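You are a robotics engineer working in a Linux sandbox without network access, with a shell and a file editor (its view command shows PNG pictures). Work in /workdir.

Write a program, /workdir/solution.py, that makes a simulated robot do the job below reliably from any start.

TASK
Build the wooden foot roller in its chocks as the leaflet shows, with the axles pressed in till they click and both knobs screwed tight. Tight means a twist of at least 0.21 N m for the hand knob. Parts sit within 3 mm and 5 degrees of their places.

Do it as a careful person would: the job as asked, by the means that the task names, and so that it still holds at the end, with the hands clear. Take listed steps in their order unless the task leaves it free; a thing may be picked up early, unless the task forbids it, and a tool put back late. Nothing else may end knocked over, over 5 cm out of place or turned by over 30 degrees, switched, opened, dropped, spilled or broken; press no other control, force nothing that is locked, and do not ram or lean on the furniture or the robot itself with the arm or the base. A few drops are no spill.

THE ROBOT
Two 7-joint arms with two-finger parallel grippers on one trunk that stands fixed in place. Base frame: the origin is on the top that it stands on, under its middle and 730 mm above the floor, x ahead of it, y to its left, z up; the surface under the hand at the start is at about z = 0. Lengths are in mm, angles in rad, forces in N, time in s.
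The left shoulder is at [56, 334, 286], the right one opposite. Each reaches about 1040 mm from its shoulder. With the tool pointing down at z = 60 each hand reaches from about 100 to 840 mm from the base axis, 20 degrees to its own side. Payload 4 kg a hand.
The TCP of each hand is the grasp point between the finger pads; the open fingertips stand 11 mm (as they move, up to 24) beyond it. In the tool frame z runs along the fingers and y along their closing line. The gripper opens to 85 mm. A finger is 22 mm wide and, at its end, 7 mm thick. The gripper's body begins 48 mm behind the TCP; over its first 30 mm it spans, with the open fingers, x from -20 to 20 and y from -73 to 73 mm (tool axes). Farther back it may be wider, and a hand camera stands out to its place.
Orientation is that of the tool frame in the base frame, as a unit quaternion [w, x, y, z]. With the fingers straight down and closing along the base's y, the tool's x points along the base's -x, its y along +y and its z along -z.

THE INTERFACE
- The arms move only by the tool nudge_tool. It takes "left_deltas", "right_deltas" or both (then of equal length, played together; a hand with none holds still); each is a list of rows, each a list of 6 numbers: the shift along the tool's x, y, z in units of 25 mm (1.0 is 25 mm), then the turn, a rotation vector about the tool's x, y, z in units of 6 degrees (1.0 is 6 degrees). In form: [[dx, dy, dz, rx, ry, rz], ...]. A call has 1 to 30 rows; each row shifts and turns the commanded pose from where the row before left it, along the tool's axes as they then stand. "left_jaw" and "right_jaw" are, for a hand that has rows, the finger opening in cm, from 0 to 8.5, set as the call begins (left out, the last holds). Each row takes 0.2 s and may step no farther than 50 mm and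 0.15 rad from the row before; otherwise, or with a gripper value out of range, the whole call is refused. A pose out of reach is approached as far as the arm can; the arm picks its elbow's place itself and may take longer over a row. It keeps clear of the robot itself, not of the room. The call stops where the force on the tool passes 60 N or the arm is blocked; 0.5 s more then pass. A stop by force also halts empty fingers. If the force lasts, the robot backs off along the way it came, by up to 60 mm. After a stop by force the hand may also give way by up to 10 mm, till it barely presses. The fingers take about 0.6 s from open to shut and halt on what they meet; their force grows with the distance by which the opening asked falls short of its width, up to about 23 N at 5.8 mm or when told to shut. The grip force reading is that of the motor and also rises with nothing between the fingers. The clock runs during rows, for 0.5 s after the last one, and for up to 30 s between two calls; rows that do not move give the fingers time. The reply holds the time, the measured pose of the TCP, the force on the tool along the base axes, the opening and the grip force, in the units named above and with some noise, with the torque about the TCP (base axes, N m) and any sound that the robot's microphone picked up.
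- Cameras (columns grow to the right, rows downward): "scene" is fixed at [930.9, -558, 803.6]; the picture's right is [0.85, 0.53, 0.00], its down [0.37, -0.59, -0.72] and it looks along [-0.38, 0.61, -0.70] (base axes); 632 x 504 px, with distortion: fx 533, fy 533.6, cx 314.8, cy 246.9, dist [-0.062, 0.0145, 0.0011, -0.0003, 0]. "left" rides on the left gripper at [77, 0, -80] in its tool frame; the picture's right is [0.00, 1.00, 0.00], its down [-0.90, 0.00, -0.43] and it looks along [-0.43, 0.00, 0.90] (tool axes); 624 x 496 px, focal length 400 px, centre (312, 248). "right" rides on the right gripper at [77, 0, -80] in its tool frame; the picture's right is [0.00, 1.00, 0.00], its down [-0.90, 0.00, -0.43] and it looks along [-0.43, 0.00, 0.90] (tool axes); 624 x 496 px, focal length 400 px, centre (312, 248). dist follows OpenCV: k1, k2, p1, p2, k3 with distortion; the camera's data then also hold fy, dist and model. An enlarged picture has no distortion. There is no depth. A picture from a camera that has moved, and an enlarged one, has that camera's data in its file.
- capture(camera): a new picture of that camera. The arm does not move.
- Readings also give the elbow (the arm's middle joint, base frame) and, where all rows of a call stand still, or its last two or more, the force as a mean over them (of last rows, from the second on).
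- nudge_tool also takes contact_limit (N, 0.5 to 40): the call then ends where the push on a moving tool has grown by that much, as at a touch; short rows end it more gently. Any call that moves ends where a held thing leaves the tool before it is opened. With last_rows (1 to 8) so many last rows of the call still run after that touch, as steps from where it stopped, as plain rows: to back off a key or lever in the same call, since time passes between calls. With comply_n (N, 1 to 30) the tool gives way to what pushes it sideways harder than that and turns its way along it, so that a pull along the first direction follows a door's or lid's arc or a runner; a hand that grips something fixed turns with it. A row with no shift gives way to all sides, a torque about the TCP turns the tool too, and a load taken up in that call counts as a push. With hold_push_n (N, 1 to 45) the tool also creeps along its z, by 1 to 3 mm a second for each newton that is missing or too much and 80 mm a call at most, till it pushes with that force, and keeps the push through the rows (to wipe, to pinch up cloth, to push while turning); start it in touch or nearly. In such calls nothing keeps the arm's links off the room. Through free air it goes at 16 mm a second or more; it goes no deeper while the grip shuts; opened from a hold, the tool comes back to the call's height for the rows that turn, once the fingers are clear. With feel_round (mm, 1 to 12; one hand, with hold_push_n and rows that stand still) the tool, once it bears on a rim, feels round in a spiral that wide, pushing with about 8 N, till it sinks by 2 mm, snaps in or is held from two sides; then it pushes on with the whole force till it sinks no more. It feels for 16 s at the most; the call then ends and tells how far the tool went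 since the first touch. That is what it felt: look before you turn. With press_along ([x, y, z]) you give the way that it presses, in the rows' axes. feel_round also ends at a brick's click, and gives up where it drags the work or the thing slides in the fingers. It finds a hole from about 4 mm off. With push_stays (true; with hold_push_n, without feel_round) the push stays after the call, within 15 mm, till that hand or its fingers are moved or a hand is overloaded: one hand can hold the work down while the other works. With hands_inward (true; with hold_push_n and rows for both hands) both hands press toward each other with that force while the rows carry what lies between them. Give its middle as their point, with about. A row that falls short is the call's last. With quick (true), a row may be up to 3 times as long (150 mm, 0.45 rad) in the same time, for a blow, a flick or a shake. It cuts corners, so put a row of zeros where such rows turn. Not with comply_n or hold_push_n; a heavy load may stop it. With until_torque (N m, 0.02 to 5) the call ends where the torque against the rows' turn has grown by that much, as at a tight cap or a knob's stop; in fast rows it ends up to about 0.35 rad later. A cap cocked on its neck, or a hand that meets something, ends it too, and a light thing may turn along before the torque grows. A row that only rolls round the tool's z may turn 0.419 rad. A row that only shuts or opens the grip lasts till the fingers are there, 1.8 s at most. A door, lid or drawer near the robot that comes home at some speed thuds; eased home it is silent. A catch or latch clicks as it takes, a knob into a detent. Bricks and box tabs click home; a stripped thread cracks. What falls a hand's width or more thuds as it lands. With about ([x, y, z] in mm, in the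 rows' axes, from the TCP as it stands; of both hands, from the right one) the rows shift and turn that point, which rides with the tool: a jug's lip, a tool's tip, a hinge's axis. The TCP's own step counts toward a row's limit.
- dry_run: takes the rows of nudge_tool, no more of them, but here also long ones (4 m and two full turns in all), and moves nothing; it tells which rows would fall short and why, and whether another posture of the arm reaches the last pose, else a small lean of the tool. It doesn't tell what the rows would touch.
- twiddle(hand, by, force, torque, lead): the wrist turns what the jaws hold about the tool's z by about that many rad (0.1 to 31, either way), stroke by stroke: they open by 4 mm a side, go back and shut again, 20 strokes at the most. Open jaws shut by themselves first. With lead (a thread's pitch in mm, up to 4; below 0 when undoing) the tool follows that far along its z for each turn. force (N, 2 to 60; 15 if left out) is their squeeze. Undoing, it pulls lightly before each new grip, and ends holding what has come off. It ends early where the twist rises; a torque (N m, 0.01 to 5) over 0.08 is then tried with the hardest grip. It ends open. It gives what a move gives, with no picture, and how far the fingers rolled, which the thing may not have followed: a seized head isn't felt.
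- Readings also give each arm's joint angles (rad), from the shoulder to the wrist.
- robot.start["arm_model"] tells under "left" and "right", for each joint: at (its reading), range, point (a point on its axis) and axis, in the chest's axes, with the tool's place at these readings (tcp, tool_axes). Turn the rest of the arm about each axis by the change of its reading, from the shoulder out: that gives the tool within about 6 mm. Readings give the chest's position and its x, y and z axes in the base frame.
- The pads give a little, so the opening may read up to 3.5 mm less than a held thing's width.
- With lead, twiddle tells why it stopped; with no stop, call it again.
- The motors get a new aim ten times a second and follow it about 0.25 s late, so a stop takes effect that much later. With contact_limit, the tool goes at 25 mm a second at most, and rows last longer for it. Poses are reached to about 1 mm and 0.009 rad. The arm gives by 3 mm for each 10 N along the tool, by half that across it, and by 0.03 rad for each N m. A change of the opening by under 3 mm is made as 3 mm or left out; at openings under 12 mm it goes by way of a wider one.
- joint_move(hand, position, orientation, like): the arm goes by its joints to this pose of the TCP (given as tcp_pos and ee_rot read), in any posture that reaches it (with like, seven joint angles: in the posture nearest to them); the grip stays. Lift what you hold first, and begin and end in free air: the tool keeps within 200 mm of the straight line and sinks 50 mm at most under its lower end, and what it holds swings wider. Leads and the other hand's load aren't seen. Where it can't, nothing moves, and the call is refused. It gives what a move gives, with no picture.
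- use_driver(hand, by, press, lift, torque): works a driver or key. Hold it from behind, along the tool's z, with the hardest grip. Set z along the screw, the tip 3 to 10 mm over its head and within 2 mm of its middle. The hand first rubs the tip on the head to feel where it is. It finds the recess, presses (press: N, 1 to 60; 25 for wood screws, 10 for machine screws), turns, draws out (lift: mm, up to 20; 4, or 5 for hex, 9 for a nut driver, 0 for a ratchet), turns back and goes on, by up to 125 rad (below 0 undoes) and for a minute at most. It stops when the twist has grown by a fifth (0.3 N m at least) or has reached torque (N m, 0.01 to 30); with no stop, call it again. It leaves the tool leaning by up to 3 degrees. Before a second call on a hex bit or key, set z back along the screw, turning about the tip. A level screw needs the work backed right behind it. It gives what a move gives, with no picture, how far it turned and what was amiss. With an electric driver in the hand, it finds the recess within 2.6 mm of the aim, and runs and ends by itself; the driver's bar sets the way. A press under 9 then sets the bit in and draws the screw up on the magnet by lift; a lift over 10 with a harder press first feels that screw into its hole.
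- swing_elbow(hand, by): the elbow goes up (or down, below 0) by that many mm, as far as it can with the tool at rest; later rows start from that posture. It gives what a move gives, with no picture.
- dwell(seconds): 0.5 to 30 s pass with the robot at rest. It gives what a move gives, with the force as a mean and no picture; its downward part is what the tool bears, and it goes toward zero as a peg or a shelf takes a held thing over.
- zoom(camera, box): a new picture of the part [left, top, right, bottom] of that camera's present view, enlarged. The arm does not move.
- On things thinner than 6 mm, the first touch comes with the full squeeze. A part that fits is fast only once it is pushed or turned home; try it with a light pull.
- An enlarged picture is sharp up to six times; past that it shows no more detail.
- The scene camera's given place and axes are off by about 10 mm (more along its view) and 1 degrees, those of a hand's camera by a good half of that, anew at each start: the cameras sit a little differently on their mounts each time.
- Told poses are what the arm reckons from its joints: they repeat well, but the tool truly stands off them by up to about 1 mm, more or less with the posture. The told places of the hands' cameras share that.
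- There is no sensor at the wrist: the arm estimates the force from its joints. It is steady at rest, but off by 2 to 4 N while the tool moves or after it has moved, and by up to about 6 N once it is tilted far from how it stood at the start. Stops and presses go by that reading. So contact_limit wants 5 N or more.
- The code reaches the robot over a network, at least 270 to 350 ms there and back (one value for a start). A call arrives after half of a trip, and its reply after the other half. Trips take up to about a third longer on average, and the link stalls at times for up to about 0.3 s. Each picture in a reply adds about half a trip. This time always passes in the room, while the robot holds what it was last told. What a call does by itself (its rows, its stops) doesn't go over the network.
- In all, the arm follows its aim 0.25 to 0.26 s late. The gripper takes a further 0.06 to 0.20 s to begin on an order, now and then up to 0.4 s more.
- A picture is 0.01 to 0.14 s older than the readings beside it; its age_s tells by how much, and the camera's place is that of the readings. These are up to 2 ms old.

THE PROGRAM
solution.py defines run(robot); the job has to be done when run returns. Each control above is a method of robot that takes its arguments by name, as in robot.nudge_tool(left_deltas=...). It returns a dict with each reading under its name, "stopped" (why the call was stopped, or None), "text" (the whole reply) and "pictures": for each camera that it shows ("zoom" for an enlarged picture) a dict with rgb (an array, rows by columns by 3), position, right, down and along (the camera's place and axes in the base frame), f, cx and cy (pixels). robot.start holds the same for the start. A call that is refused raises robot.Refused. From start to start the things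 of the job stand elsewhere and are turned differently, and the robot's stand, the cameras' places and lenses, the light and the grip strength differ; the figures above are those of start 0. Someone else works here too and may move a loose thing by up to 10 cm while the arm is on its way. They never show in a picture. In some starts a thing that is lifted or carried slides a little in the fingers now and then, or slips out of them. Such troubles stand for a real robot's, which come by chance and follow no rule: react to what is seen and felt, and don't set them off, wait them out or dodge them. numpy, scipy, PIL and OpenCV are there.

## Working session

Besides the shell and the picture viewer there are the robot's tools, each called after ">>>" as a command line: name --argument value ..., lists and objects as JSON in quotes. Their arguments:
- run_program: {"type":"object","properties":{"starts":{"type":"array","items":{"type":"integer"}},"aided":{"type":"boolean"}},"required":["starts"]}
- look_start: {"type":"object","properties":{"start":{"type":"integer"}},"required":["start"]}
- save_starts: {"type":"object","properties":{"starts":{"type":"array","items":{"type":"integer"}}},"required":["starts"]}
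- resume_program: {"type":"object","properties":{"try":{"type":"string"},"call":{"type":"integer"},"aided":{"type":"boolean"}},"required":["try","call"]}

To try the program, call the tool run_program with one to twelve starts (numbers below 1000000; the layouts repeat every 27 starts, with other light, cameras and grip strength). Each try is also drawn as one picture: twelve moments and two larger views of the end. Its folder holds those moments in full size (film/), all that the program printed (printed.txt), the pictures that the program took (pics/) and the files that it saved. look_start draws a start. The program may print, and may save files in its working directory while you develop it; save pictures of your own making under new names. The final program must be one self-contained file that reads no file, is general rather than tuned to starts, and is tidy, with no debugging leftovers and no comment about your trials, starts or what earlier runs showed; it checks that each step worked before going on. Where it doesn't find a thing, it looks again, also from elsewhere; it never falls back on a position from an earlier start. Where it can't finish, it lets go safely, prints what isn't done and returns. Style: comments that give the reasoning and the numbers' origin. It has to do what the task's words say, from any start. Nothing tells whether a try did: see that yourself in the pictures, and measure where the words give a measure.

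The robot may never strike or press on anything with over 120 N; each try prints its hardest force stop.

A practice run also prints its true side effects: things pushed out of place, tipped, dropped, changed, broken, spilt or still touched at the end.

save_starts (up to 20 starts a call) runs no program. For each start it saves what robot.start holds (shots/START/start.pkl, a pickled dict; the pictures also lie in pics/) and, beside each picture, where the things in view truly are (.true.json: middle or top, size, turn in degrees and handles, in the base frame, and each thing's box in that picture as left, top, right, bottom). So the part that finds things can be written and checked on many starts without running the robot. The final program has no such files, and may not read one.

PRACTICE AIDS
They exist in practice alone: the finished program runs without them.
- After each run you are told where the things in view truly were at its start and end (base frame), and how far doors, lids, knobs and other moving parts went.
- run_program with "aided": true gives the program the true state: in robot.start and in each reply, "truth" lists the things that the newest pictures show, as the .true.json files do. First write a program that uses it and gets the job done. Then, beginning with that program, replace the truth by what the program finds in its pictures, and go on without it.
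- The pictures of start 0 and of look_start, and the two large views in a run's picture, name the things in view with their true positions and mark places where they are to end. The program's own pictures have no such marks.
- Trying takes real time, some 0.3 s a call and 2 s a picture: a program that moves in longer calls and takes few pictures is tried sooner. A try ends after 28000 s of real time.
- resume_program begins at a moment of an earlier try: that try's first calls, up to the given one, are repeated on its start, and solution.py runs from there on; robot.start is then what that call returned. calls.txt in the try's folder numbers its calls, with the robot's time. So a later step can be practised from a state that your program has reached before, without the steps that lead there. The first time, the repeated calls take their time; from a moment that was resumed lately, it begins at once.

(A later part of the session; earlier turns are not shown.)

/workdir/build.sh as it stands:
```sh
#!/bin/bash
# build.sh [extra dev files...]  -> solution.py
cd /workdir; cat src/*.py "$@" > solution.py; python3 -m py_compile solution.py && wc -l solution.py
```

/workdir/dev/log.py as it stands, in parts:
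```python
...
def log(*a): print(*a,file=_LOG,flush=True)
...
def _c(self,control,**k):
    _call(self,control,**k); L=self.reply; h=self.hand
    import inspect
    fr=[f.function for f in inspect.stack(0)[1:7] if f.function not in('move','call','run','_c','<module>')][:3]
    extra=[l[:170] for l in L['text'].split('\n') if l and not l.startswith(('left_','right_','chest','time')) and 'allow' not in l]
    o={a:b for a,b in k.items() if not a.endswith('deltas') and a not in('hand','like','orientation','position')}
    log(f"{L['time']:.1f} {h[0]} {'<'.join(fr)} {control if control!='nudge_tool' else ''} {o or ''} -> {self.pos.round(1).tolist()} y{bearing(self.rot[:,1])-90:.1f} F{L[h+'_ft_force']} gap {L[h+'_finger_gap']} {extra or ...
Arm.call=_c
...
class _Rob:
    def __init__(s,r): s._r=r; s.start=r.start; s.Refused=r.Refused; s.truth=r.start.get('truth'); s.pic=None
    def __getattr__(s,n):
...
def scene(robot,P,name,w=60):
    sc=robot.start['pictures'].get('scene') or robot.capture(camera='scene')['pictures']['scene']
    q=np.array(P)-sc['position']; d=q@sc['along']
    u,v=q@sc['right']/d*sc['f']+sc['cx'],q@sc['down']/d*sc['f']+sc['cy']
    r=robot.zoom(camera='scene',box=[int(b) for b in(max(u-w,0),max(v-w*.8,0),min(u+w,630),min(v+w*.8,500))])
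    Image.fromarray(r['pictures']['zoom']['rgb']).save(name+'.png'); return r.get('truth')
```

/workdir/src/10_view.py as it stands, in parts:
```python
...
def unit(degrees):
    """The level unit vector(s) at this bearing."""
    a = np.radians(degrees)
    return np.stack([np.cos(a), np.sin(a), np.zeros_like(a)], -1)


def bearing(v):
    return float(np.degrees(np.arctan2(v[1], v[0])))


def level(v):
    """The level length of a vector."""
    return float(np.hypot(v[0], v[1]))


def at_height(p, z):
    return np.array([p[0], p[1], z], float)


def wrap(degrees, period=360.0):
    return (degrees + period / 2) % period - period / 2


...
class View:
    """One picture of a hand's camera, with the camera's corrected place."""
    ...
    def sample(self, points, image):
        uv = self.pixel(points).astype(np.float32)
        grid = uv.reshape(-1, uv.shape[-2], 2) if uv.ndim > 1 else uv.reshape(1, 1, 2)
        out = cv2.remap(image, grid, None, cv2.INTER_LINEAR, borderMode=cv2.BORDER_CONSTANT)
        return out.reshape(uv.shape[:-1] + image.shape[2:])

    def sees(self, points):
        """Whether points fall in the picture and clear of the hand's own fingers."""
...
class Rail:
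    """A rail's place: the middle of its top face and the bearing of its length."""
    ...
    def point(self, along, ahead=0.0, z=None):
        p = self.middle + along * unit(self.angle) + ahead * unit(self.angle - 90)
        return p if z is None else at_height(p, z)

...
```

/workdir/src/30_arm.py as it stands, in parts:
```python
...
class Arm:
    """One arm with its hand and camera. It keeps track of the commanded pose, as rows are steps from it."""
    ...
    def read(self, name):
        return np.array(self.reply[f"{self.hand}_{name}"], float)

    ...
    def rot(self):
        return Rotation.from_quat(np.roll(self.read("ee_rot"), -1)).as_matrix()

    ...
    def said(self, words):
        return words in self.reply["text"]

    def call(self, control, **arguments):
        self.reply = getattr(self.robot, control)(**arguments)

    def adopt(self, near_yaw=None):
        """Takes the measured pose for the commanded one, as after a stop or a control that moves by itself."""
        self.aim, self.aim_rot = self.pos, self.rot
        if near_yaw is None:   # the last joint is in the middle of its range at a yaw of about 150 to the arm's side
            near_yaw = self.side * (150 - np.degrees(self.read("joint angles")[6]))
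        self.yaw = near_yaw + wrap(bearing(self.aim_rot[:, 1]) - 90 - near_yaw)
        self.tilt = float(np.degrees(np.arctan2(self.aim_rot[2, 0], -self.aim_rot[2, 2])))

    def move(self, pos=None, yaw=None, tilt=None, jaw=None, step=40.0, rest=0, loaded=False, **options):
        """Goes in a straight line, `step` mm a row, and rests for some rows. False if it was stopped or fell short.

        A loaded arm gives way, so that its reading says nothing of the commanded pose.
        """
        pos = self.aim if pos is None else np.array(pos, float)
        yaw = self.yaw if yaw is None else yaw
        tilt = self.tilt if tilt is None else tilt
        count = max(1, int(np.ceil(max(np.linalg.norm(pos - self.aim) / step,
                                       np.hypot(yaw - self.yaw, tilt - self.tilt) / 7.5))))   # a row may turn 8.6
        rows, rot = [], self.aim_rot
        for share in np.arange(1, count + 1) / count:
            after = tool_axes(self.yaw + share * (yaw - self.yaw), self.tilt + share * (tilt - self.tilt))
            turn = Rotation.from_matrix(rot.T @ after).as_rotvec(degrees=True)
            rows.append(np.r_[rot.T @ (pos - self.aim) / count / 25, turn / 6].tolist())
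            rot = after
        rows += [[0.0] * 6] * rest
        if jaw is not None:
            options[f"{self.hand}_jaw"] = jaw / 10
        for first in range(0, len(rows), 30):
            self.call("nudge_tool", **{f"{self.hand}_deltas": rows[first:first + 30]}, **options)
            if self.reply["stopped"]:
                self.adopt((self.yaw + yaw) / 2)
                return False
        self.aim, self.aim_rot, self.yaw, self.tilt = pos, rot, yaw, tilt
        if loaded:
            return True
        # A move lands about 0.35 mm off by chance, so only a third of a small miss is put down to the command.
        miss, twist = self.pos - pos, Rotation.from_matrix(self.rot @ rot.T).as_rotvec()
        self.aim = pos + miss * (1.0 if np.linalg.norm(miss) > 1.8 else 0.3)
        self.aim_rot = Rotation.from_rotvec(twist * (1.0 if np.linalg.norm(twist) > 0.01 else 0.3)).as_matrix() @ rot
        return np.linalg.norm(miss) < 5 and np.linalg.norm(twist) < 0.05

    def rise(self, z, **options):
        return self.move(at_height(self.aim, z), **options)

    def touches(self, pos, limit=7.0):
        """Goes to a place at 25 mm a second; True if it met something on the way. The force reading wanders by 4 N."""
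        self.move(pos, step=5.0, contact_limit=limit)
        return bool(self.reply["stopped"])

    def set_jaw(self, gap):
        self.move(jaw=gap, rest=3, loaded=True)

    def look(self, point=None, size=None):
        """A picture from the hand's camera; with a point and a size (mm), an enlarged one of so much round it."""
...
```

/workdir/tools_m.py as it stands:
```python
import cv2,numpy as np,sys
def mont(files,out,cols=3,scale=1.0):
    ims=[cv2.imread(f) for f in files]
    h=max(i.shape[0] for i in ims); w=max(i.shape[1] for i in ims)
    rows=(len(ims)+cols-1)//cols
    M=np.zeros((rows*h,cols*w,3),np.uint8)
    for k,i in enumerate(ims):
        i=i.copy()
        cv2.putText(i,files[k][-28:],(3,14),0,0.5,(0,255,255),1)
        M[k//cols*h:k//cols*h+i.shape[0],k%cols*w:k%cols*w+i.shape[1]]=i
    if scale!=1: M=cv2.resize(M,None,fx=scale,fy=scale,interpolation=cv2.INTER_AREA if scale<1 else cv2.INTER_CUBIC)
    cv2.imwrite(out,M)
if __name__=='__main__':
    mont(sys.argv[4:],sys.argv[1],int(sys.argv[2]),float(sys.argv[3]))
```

View /workdir/tmp/a.png

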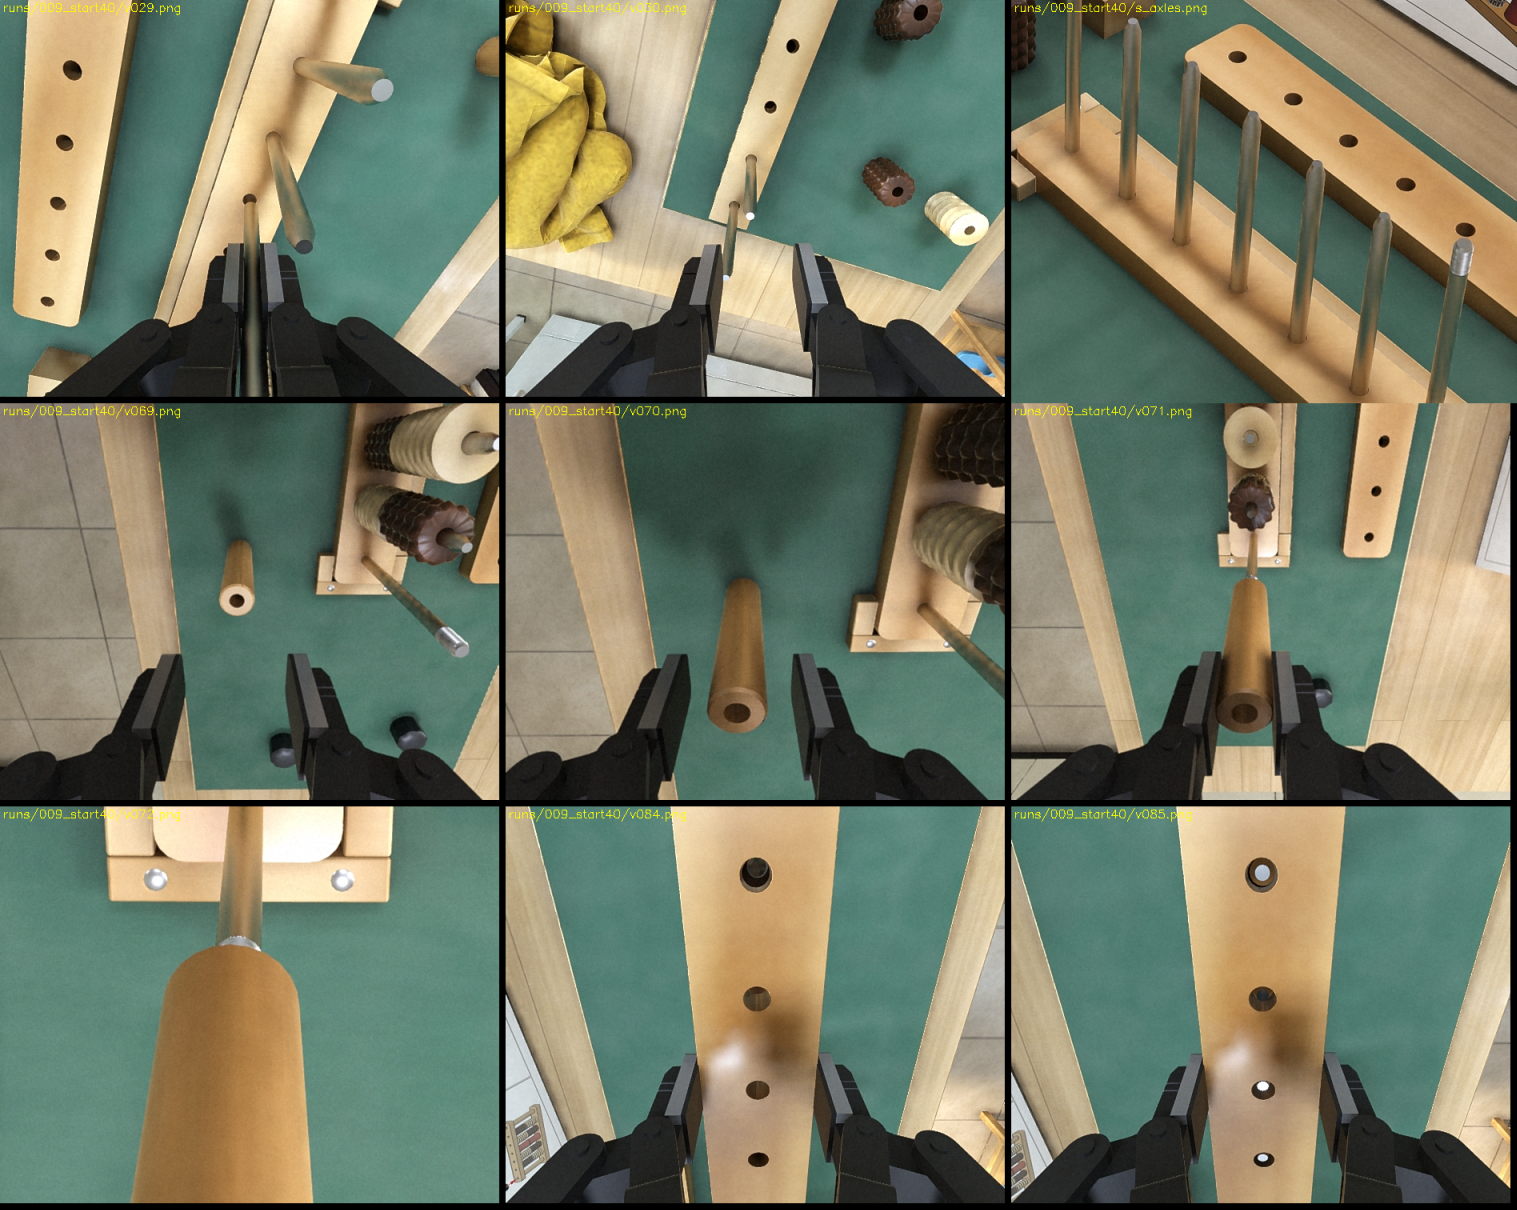

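```bash
cd /workdir
cat > dev/off.py <<'E'
import glob,pickle,sys,os,time
import numpy as np,cv2
for _f in sorted(glob.glob('/workdir/src/*.py')): exec(compile(open(_f).read(),_f,'exec'),globals())
def load(n,fix=None):
    d=pickle.load(open(n+'.pkl','rb')); d['rgb']=cv2.imread(n+'.png')[...,::-1]; h=d['hand']; st=d['state']; rail=None
    if 'fix' in d:
        fx=d['fix']; rail=d['rail'] and Rail(*d['rail'])
        if rail is None:
            for f in sorted(glob.glob(os.path.dirname(n)+'/v*.pkl')):
                e=pickle.load(open(f,'rb'))
                if e['hand']==h and e['rail']: fx=e['fix']; rail=Rail(*e['rail']); break
    else:
        x=np.load(os.path.dirname(n)+f'/fix_{h[0]}.npy'); fx=x[:6]; rail=Rail(x[6:9],x[9])
    v=View(d,st[h+'_finger_gap'],fx if fix is None else fix); v.truth=d.get('truth'); v.name=n; v.d=d; v.rail=rail; return v
def shot(s,h):
    d=pickle.load(open(f'/workdir/shots/{s}/start.pkl','rb')); return View(d['pictures'][h],d[h+'_finger_gap'])
def surveys():
    out={}
    for d in sorted(glob.glob('/workdir/runs/008*')): out[d[-11:]]=[load(f'{d}/{h}{i}') for h in 'lr' for i in range(7)]
    for d in sorted(glob.glob('/workdir/runs/009*')): out[d[-11:]]=[load(f'{d}/v{i:03d}') for i in range(1,21)]
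    return out
def truths(vs):
    th={}
    for v in vs:
        for t in v.truth or []: th[(t['name'],tuple(np.round(np.array(t['centre'])/4)))]=t
    return list(th.values())
def tile(ims,cols,out):
    h=max(i.shape[0] for i in ims); w=max(i.shape[1] for i in ims); M=np.zeros(((len(ims)+cols-1)//cols*h,cols*w,3),np.uint8)
    for k,i in enumerate(ims): M[k//cols*h:k//cols*h+i.shape[0],k%cols*w:k%cols*w+i.shape[1]]=np.clip(i,0,255)
    cv2.imwrite(out,M[...,::-1])
E
cat > tmp/k1.py <<'E'
import sys; sys.path.insert(0,'dev')
from off import *
ims=[]
for n,vs in surveys().items():
    v=vs[1] if n.startswith('008') else vs[7]
    x,y=np.meshgrid(np.arange(-110,125,.6),np.arange(150,430,.6),indexing='ij')
    g=np.dstack([x+v.rail.middle[0],y+v.rail.middle[1],x*0+36])
    ims.append(v.sample(g,v.rgb)*1.3)
tile(ims,3,'tmp/a.png')
E
python3 tmp/k1.py
```

```text
(no output)
```

View /workdir/tmp/a.png

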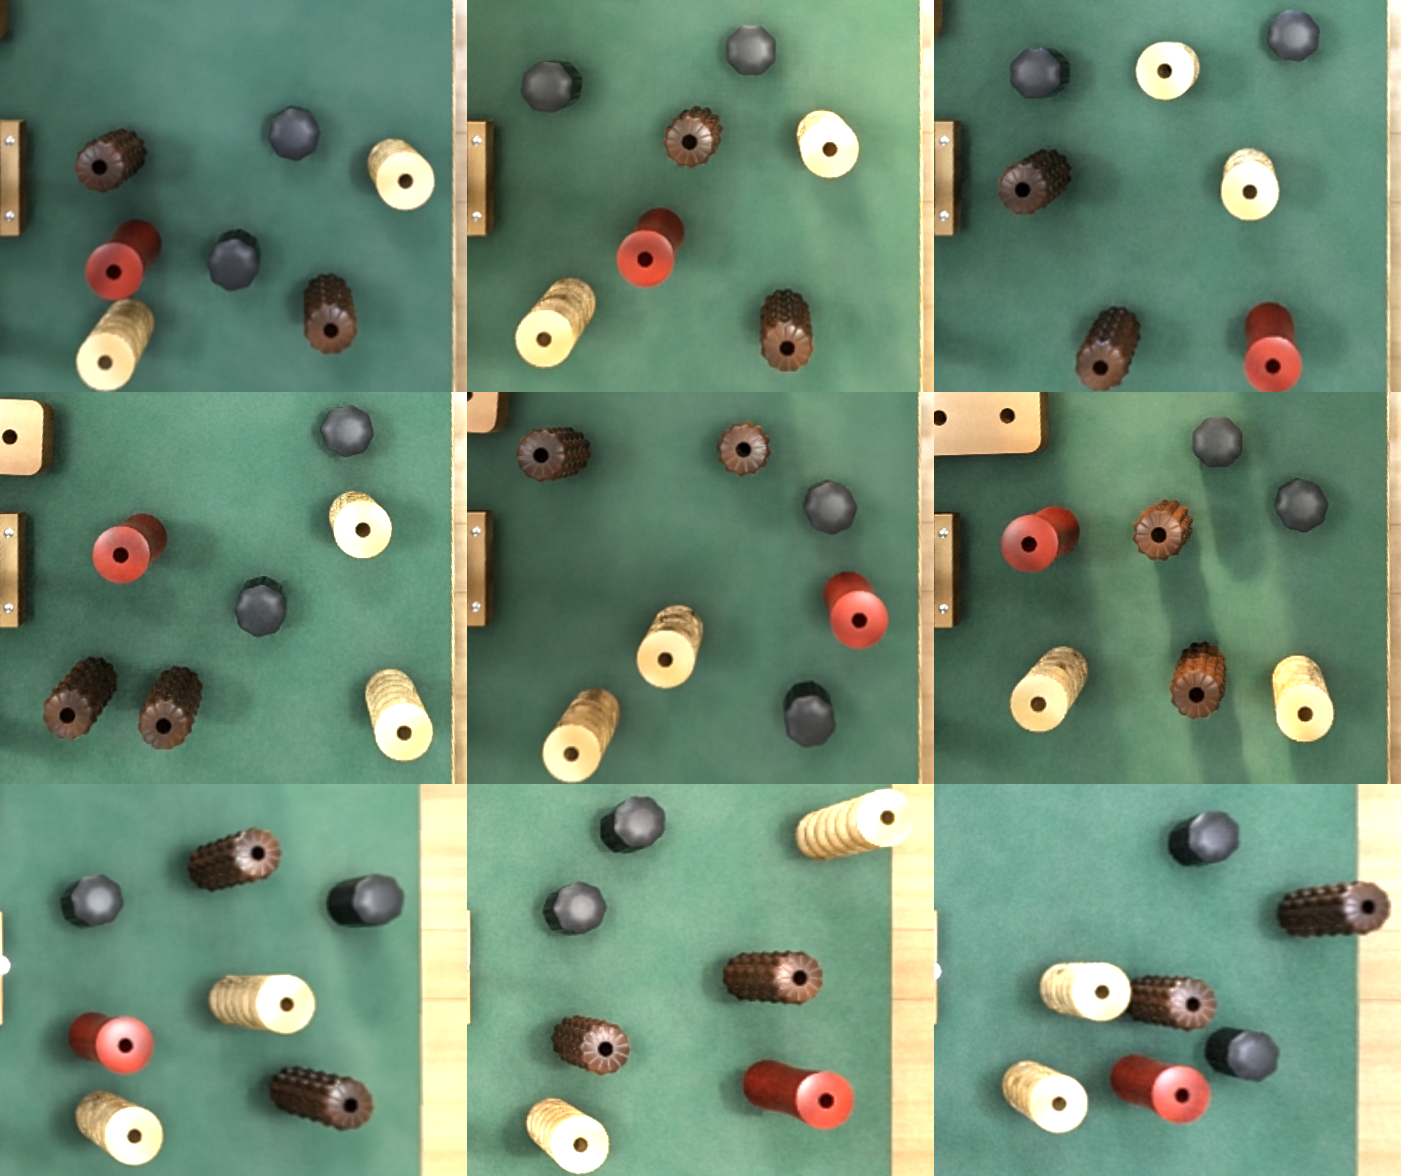

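```bash
cd /workdir; python3 - <<'E'
s=open('src/30_arm.py').read()
a=s.index("        # A move lands about 0.35"); b=s.index("    def rise(")
s=s[:a]+'''        return self.learn(self.pos, self.rot, 0.3 if length < 30 else 0.1)

    def learn(self, pos, rot, share):
        """Puts a share of the miss down to the commanded pose; the rest is chance (0.35 mm, 2 after a long move)."""
        miss, twist = pos - self.aim, Rotation.from_matrix(rot @ self.aim_rot.T).as_rotvec()
        self.aim = self.aim + share * miss
        self.aim_rot = Rotation.from_rotvec(share * twist).as_matrix() @ self.aim_rot
        return np.linalg.norm(miss) < 6 and np.linalg.norm(twist) < 0.05

'''+s[b:]
s=s.replace('''        count = max(1, int(np.ceil(max(np.linalg.norm(pos - self.aim) / step,
                                       np.hypot(yaw - self.yaw, tilt - self.tilt) / 7.5))))   # a row may turn 8.6
''','''        length = np.linalg.norm(pos - self.aim)
        count = int(np.ceil(max(1, length / step, np.hypot(yaw - self.yaw, tilt - self.tilt) / 7.5)))   # 8.6 at most
''')
open('src/30_arm.py','w').write(s)
s=open('dev/log.py').read()
s=s.replace("s._r=r; s.start=r.start;","s._r=r; s.start=r.start if 'arm_model' in r.start and 'left' in (r.start.get('pictures') or {}) else {**r.start,**{k:v for k,v in pickle.load(open('/workdir/shots/0/start.pkl','rb')).items() if k in('arm_model','pictures')}};")
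s=s.replace("'<module>')][:3]","'<module>','_run_code','_run_module_as_main')][:3]")
s=s.replace("extra=[l[:170] for l","extra=[l.replace('the force on the tool changed by as much as was asked','TOUCH').split('; the commanded pose')[0][:300] for l")
s=s.replace("y{bearing(self.rot[:,1])-90:.1f}","y{wrap(bearing(self.rot[:,1])-90):.1f}")
open('dev/log.py','w').write(s)
E
cat > dev/e7.py <<'E'

def run(robot):
    robot=_Rob(robot)
    L,R=Arm(robot,'left'),Arm(robot,'right')
    L.fix=np.r_[-0.6,3.8,-2.7,np.radians([-0.36,0.37,0.02])]; L.offset=np.array([-0.81,0.3,0.09]); L.rail=Rail([532.16,25.23,28],89.96); L.adopt()
    R.rise(R.aim[2]+1); R.set_jaw(66); R.rise(260); R.move([380,-540,340])
    a=L
    for i,(c,s) in enumerate([(np.array([446.4,274,36]),1),(np.array([496.8,239.8,36]),-1)]):
        a.rise(220); a.move(at_height(c,220)+[0,65,0],90,jaw=48); a.rise(110,rest=1); v=a.look()
        x,y=np.meshgrid(np.arange(-26,26,.25),np.arange(-26,26,.25),indexing='ij'); g=np.dstack([x,y,x*0])+c
        m=v.sample(g,v.green)<0.22; lab,n=ndimage.label(m); m=lab==lab[104,104]; c=g[m].mean(0); log('KNOB',c.round(1),np.sqrt(m.sum()/16/np.pi))
        a.look(c,60)
        a.move(at_height(c,110),rest=1); a.look()
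        if i==0: scene(robot,c,'s_knob',25)
        a.move(at_height(c,70)); a.touches(at_height(c,39)); a.look(); a.set_jaw(0); a.rise(210); a.look()
        p=a.rail.point(s*122); a.move(at_height(p,210)); a.move(at_height(p,188),rest=1); a.look()
        if i==0: scene(robot,at_height(p,155),'s_k0',25)
        a.touches(at_height(p,165),6); a.look()
        scene(robot,at_height(p,155),f's_k1{i}',25)
        for k in range(5):
            a.call('twiddle',hand='left',by=25,lead=1.25,torque=0.3,force=15); a.adopt()
            log('   M',a.read('moment'),a.read('joint angles'))
            scene(robot,at_height(p,150),f's_k2{i}{k}',25)
            if a.said('twist') and not a.said('no stop'): break
        a.set_jaw(50); a.rise(230); a.look()
E
./build.sh dev/log.py dev/e7.py
```

```text
529 solution.py
```

>>> resume_program --try "009_start29" --call 355 --aided true

```text
start 29: the program ran to its end; ended at 1049 s after 62 calls; force stops 0; side effects: none; picture: runs/010_start29/film.png
truly, at the start (base frame, mm): ribbed roller middle [631.0, 44.0, 35.0], turned -170.0 degrees; studded roller middle [579.0, 248.0, 35.0], turned -64.0 degrees; waisted roller middle [608.0, 372.0, 35.0], turned -143.0 degrees; studded roller middle [545.0, -177.0, 35.0], turned 137.0 degrees; ribbed roller middle [449.0, 406.0, 35.0], turned -177.0 degrees; studded roller middle [677.0, -290.0, 35.0], turned -97.0 degrees; ribbed roller middle [620.0, -305.0, 35.0], turned -152.0 degrees; waisted roller middle [558.0, -239.0, 35.0], turned 117.0 degrees; ribbed roller middle [633.0, 234.0, 35.0], turned 123.0 degrees; studded roller middle [539.0, 357.0, 35.0], turned 72.0 degrees; spacer middle [633.0, -95.0, 59.0], turned 90.0 degrees; spacer middle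 [633.0, 145.0, 59.0], turned 90.0 degrees; side rail with holes middle [423.0, 25.0, 20.0], turned 90.0 degrees; axle middle [438.0, -365.0, 76.0], turned 90.0 degrees; axle middle [438.0, -320.0, 76.0], turned 90.0 degrees; axle middle [438.0, -275.0, 76.0], turned 90.0 degrees
truly, at the end (base frame, mm): ribbed roller middle [533.0, -55.0, 51.0], turned -163.0 degrees; studded roller middle [532.0, -55.0, 97.0], turned -134.0 degrees; waisted roller middle [533.0, 26.0, 97.0], turned 112.0 degrees; studded roller middle [533.0, -15.0, 51.0], turned 127.0 degrees; ribbed roller middle [533.0, -14.0, 97.0], turned 124.0 degrees; studded roller middle [533.0, 65.0, 51.0], turned -19.0 degrees; ribbed roller middle [533.0, 106.0, 51.0], turned -157.0 degrees; waisted roller middle [533.0, 25.0, 51.0], turned 72.0 degrees; ribbed roller middle [533.0, 65.0, 97.0], turned 135.0 degrees; studded roller middle [533.0, 105.0, 97.0], turned 72.0 degrees; spacer middle [532.0, -97.0, 75.0], turned 90.0 degrees; spacer middle [533.0, 147.0, 75.0], turned 90.0 degrees; side rail with holes middle [533.0, 26.0, 130.0], turned 90.0 degrees; axle middle [533.0, -55.0, 76.0], turned 89.0 degrees; axle middle [533.0, -15.0, 76.0], turned 90.0 degrees; axle middle [533.0, 25.0, 76.0], turned 88.0 degrees
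```

```bash
cd /workdir; grep -v "PIC\|   M" runs/010_start29/log.txt | grep "twiddle\|touches\|KNOB\|set_jaw" | sed "s/{'by.*15}//" | cut -c1-330; ls runs/010_start29/s_k*; python3 tools_m.py tmp/a.png 4 0.6 runs/010_start29/v00{2,3,4,5,6,7,8}.png runs/010_start29/s_knob.png runs/010_start29/s_k{0,10,200,201,202,203,204}.png
```

```text
604.0 r set_jaw  {'right_jaw': 6.6} -> [533.8, 24.5, 145.2] y-90.0 F[1.3, 1.8, 0.4] gap 66.4 
KNOB [444.2 279.9  36. ] 15.544037377122573
623.2 l touches  {'contact_limit': 7.0} -> [444.4, 280.9, 38.3] y90.1 F[-2.7, 1.3, 2.4] gap 47.9 
625.9 l set_jaw  {'left_jaw': 0.0} -> [444.5, 280.8, 38.8] y90.1 F[-2.5, 1.2, 2.3] gap 31.9 
636.0 l touches  {'contact_limit': 6} -> [532.2, 147.5, 172.2] y90.1 F[-1.5, 0.6, 2.9] gap 31.9 ['stopped in row 5 (left hand): TOUCH']
700.0 l  twiddle  -> [532.8, 146.6, 169.2] y-40.2 F[-2.6, 1.6, 1.1] gap 47.9 ['fingers rolled: 14.835', 'strokes: 6']
760.5 l  twiddle  -> [531.9, 147.8, 167.2] y-40.9 F[-2.6, 1.0, 1.9] gap 47.9 ['fingers rolled: 12.566', 'strokes: 5']
826.4 l  twiddle  -> [530.7, 148.0, 164.5] y150.0 F[-1.0, 0.8, 1.0] gap 47.9 ['fingers rolled: 10.088', 'strokes: 6', 'stopped: the twist at the wrist rose to the torque asked for']
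828.6 l set_jaw  {'left_jaw': 5.0} -> [530.8, 148.0, 164.5] y150.0 F[-0.8, 0.7, 1.1] gap 50.7 
KNOB [496.2 243.9  36. ] 15.528030743923114
841.8 l touches  {'contact_limit': 7.0} -> [496.4, 243.9, 39.0] y90.1 F[-0.8, 0.9, 3.3] gap 47.6 
844.5 l set_jaw  {'left_jaw': 0.0} -> [496.7, 243.8, 39.4] y90.1 F[-0.8, 1.2, 2.7] gap 31.9 
854.8 l touches  {'contact_limit': 6} -> [531.7, -97.1, 172.6] y90.0 F[-1.3, 1.4, 2.2] gap 31.9 ['stopped in row 5 (left hand): TOUCH']
919.0 l  twiddle  -> [531.2, -96.4, 169.7] y-40.0 F[-1.5, 0.4, 1.3] gap 47.9 ['fingers rolled: 14.835', 'strokes: 6']
979.5 l  twiddle  -> [532.4, -97.4, 167.1] y-40.3 F[-1.1, 0.4, 1.5] gap 47.6 ['fingers rolled: 12.566', 'strokes: 5']
1045.4 l  twiddle  -> [531.5, -96.6, 165.8] y149.9 F[-1.9, 1.9, 1.0] gap 47.3 ['fingers rolled: 10.088', 'strokes: 6', 'stopped: the twist at the wrist rose to the torque asked for']
1047.7 l set_jaw  {'left_jaw': 5.0} -> [531.4, -96.6, 165.8] y149.9 F[-1.9, 2.0, 1.2] gap 50.4 
runs/010_start29/s_k0.png
runs/010_start29/s_k10.png
runs/010_start29/s_k11.png
runs/010_start29/s_k200.png
runs/010_start29/s_k201.png
runs/010_start29/s_k202.png
runs/010_start29/s_k210.png
runs/010_start29/s_k211.png
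runs/010_start29/s_k212.png
runs/010_start29/s_knob.png[ WARN:0@0.120] global loadsave.cpp:275 findDecoder imread_('runs/010_start29/s_k203.png'): can't open/read file: check file path/integrity
[ WARN:0@0.120] global loadsave.cpp:275 findDecoder imread_('runs/010_start29/s_k204.png'): can't open/read file: check file path/integrity
Traceback (most recent call last):
  File "/workdir/tools_m.py", line 14, in <module>
    mont(sys.argv[4:],sys.argv[1],int(sys.argv[2]),float(sys.argv[3]))
    ~~~~^^^^^^^^^^^^^^^^^^^^^^^^^^^^^^^^^^^^^^^^^^^^^^^^^^^^^^^^^^^^^^
  File "/workdir/tools_m.py", line 4, in mont
    h=max(i.shape[0] for i in ims); w=max(i.shape[1] for i in ims)
  File "/workdir/tools_m.py", line 4, in <genexpr>
    h=max(i.shape[0] for i in ims); w=max(i.shape[1] for i in ims)
          ^^^^^^^
AttributeError: 'NoneType' object has no attribute 'shape'
```

View /workdir/tmp/a.png

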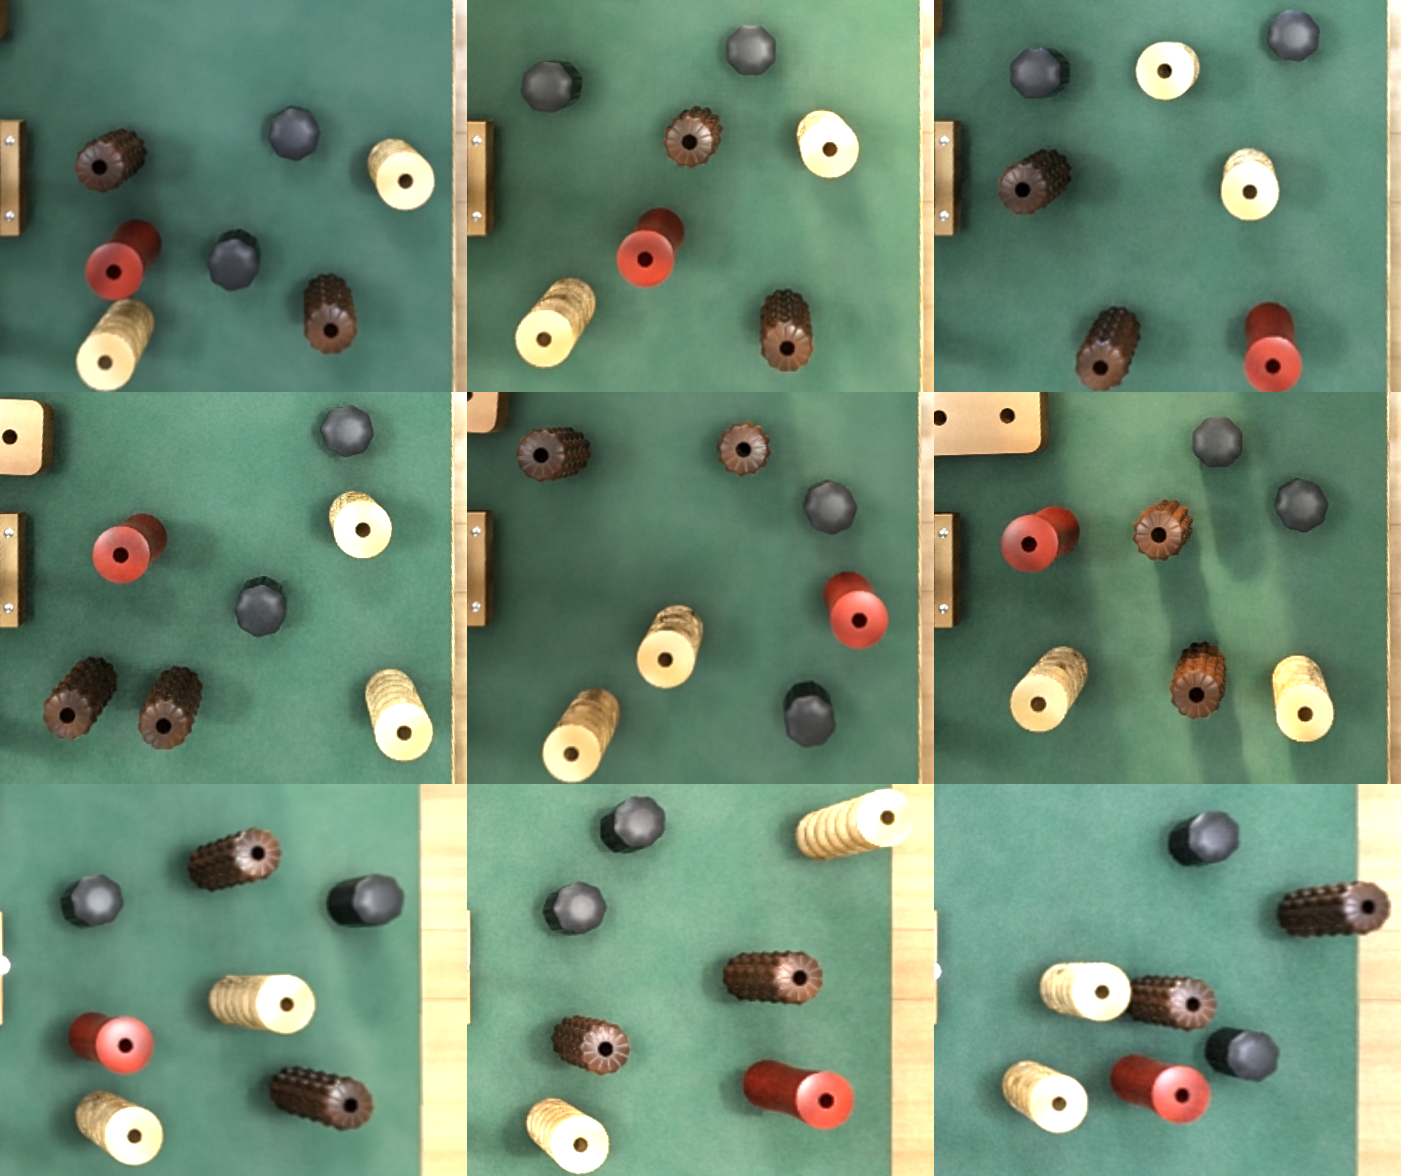

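```bash
cd /workdir; grep "   M" runs/010_start29/log.txt; cat runs/010_start29/printed.txt | cut -c1-200 | tail -5; python3 tools_m.py tmp/a.png 4 0.55 runs/010_start29/v00{2,4,5,6,7,8}.png runs/010_start29/s_knob.png runs/010_start29/s_k{0,10,200,201,202}.png
```

```text
   M [-0.17 -0.55 -0.01] [-0.14   0.775 -0.918  1.489  0.641  1.185  2.969]
   M [-0.08 -0.35 -0.01] [-0.154  0.799 -0.951  1.478  0.663  1.211  2.965]
   M [-0.03 -0.26  0.1 ] [ 0.29   0.599 -0.117  1.511  0.07   1.035  0.101]
   M [ 0.25 -0.08  0.01] [ 0.499  0.993 -0.689  0.864  0.572  1.438  2.829]
   M [ 0.09 -0.15  0.04] [ 0.501  0.993 -0.681  0.873  0.569  1.422  2.834]
   M [-0.13 -0.33  0.03] [ 0.728  0.895 -0.017  0.911  0.019  1.325 -0.218]
```

View /workdir/tmp/a.png

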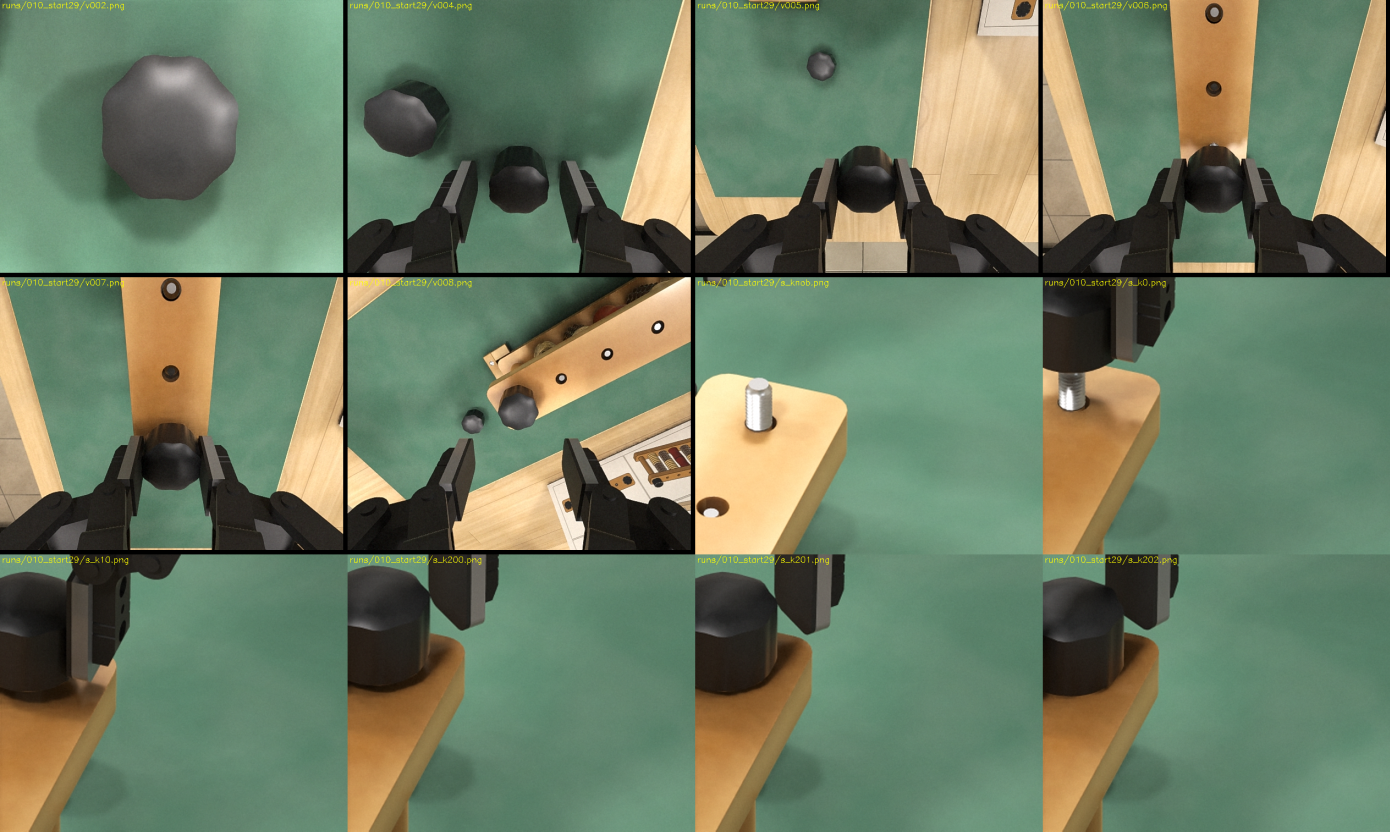

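```bash
cd /workdir; tail -7 runs/010_start29/calls.txt; cat > dev/e8.py <<'E'

def run(robot):
    robot=_Rob(robot)
    a=Arm(robot,'left')
    a.set_jaw(0); a.call('dwell',seconds=1); log('M0',a.read('moment'),a.read('grasp_force'))
    for k in range(22):
        a.move(yaw=a.yaw-(1 if k<10 else 4),rest=3,loaded=True); log('M',round(a.yaw,1),round(bearing(a.rot[:,1])-90,1)%360,a.read('moment'),a.gap,a.said('heard'))
    a.set_jaw(50); a.call('dwell',seconds=1); log('M1',a.read('moment')); a.rise(230)
E
./build.sh dev/log.py dev/e8.py
```

```text
411 979.5 s twiddle
412 979.8 s zoom
413 1045.4 s twiddle
414 1045.7 s zoom
415 1047.7 s nudge_tool
416 1048.9 s nudge_tool
417 1049.2 s capture
512 solution.py
```

>>> resume_program --try "010_start29" --call 413

```text
start 29: the program ran to its end; ended at 1090 s after 27 calls; force stops 0; side effects: none; picture: runs/011_start29/film.png
truly, at the start (base frame, mm): ribbed roller middle [631.0, 44.0, 35.0], turned -170.0 degrees; studded roller middle [579.0, 248.0, 35.0], turned -64.0 degrees; waisted roller middle [608.0, 372.0, 35.0], turned -143.0 degrees; studded roller middle [545.0, -177.0, 35.0], turned 137.0 degrees; ribbed roller middle [449.0, 406.0, 35.0], turned -177.0 degrees; studded roller middle [677.0, -290.0, 35.0], turned -97.0 degrees; ribbed roller middle [620.0, -305.0, 35.0], turned -152.0 degrees; waisted roller middle [558.0, -239.0, 35.0], turned 117.0 degrees; ribbed roller middle [633.0, 234.0, 35.0], turned 123.0 degrees; studded roller middle [539.0, 357.0, 35.0], turned 72.0 degrees; spacer middle [633.0, -95.0, 59.0], turned 90.0 degrees; spacer middle [633.0, 145.0, 59.0], turned 90.0 degrees; side rail with holes middle [423.0, 25.0, 20.0], turned 90.0 degrees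; axle middle [438.0, -365.0, 76.0], turned 90.0 degrees; axle middle [438.0, -320.0, 76.0], turned 90.0 degrees; axle middle [438.0, -275.0, 76.0], turned 90.0 degrees
truly, at the end (base frame, mm): ribbed roller middle [533.0, -55.0, 51.0], turned -163.0 degrees; studded roller middle [532.0, -55.0, 97.0], turned -134.0 degrees; waisted roller middle [533.0, 26.0, 97.0], turned 112.0 degrees; studded roller middle [533.0, -15.0, 51.0], turned 127.0 degrees; ribbed roller middle [533.0, -14.0, 97.0], turned 124.0 degrees; studded roller middle [533.0, 65.0, 51.0], turned -19.0 degrees; ribbed roller middle [533.0, 106.0, 51.0], turned -157.0 degrees; waisted roller middle [533.0, 25.0, 51.0], turned 72.0 degrees; ribbed roller middle [533.0, 65.0, 97.0], turned 135.0 degrees; studded roller middle [533.0, 105.0, 97.0], turned 72.0 degrees; spacer middle [532.0, -97.0, 75.0], turned 90.0 degrees; spacer middle [533.0, 147.0, 75.0], turned 90.0 degrees; side rail with holes middle [533.0, 26.0, 130.0], turned 90.0 degrees; hand knob middle [533.0, -97.0, 150.0], turned -77.0 degrees; hand knob middle [533.0, 147.0, 150.0], turned 171.0 degrees; side rail with rods middle [533.0, 25.0, 83.0], turned 90.0 degrees
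```

```bash
cd /workdir; grep "^M\|heard" runs/011_start29/log.txt | cut -c1-160
```

```text
M0 [-0.19 -0.31  0.04] 21.8
M 148.9 149.4 [-0.17 -0.3   0.39] 30.8 False
M 147.9 148.4 [-0.34 -0.37  0.34] 30.8 False
M 146.9 147.5 [-0.48 -0.43  0.53] 31.1 False
M 145.9 146.6 [-0.44 -0.47  0.56] 31.1 False
M 144.9 145.8 [-0.31 -0.45  0.38] 31.1 False
M 143.9 144.7 [-0.19 -0.62  0.44] 31.1 False
M 142.9 143.6 [-0.14 -0.46  0.48] 31.6 False
M 141.9 142.7 [-0.14 -0.44  0.38] 31.6 False
M 140.9 141.6 [ 0.05 -0.36  0.21] 31.6 False
M 139.9 140.7 [-0.09 -0.4   0.36] 31.6 False
M 135.9 136.5 [-0.03 -0.1   0.34] 31.9 False
M 131.9 132.5 [ 0.19 -0.17  0.3 ] 31.9 False
M 127.9 128.2 [ 0.09 -0.19  0.27] 31.9 False
M 123.9 124.19999999999999 [-0.33 -0.04  0.22] 31.6 False
M 119.9 120.1 [-0.28 -0.46  0.08] 31.1 False
M 115.9 116.69999999999999 [-0.05 -0.32  0.36] 31.1 False
M 111.9 112.4 [ 0.13 -0.25  0.44] 31.6 False
M 107.9 108.4 [-0.02 -0.55  0.33] 31.6 False
M 103.9 104.4 [-0.22 -0.38  0.27] 31.9 False
M 99.9 100.30000000000001 [-0.07 -0.25  0.36] 31.9 False
M 95.9 96.30000000000001 [ 0.   -0.37  0.11] 31.6 False
M 91.9 92.30000000000001 [-0.12 -0.67  0.2 ] 31.1 False
M1 [-0.14 -0.57  0.07]
```

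```bash
cd /workdir
cat > tmp/k2.py <<'E'
import sys; sys.path.insert(0,'dev')
from off import *
ims=[]
for n,vs in surveys().items():
    for t in truths(vs):
        if t['tilt']>45:
            c=np.array(t['centre']); ok=[v for v in vs if v.sees(c+20*unit(np.arange(0,360,45))).all()]
            ok.sort(key=lambda v:level(v.pos-c)); print(n,t['name'],c,t['yaw'],len(ok))
            x,y=np.meshgrid(np.arange(-70,70,.6),np.arange(-70,70,.6),indexing='ij'); g=np.dstack([x,y,x*0])+c
            for k in range(3): ims.append(ok[k].sample(g,ok[k].rgb) if k<len(ok) else ims[-1]*0)
tile(ims,6,'tmp/a.png')
E
python3 tmp/k2.py
```

```text
008_start27 ribbed roller [728.   7.  15.] 90.0 9
008_start27 waisted roller [ 340. -270.   15.] 90.0 3
008_start30 studded roller [ 333. -430.   15.] -91.0 2
008_start32 ribbed roller [ 293. -394.   15.] 83.0 2
008_start33 ribbed roller [ 335. -276.   15.] -96.0 2
008_start34 ribbed roller [ 332. -352.   15.] -96.0 3
008_start47 waisted roller [719. -35.  15.] -89.0 8
```

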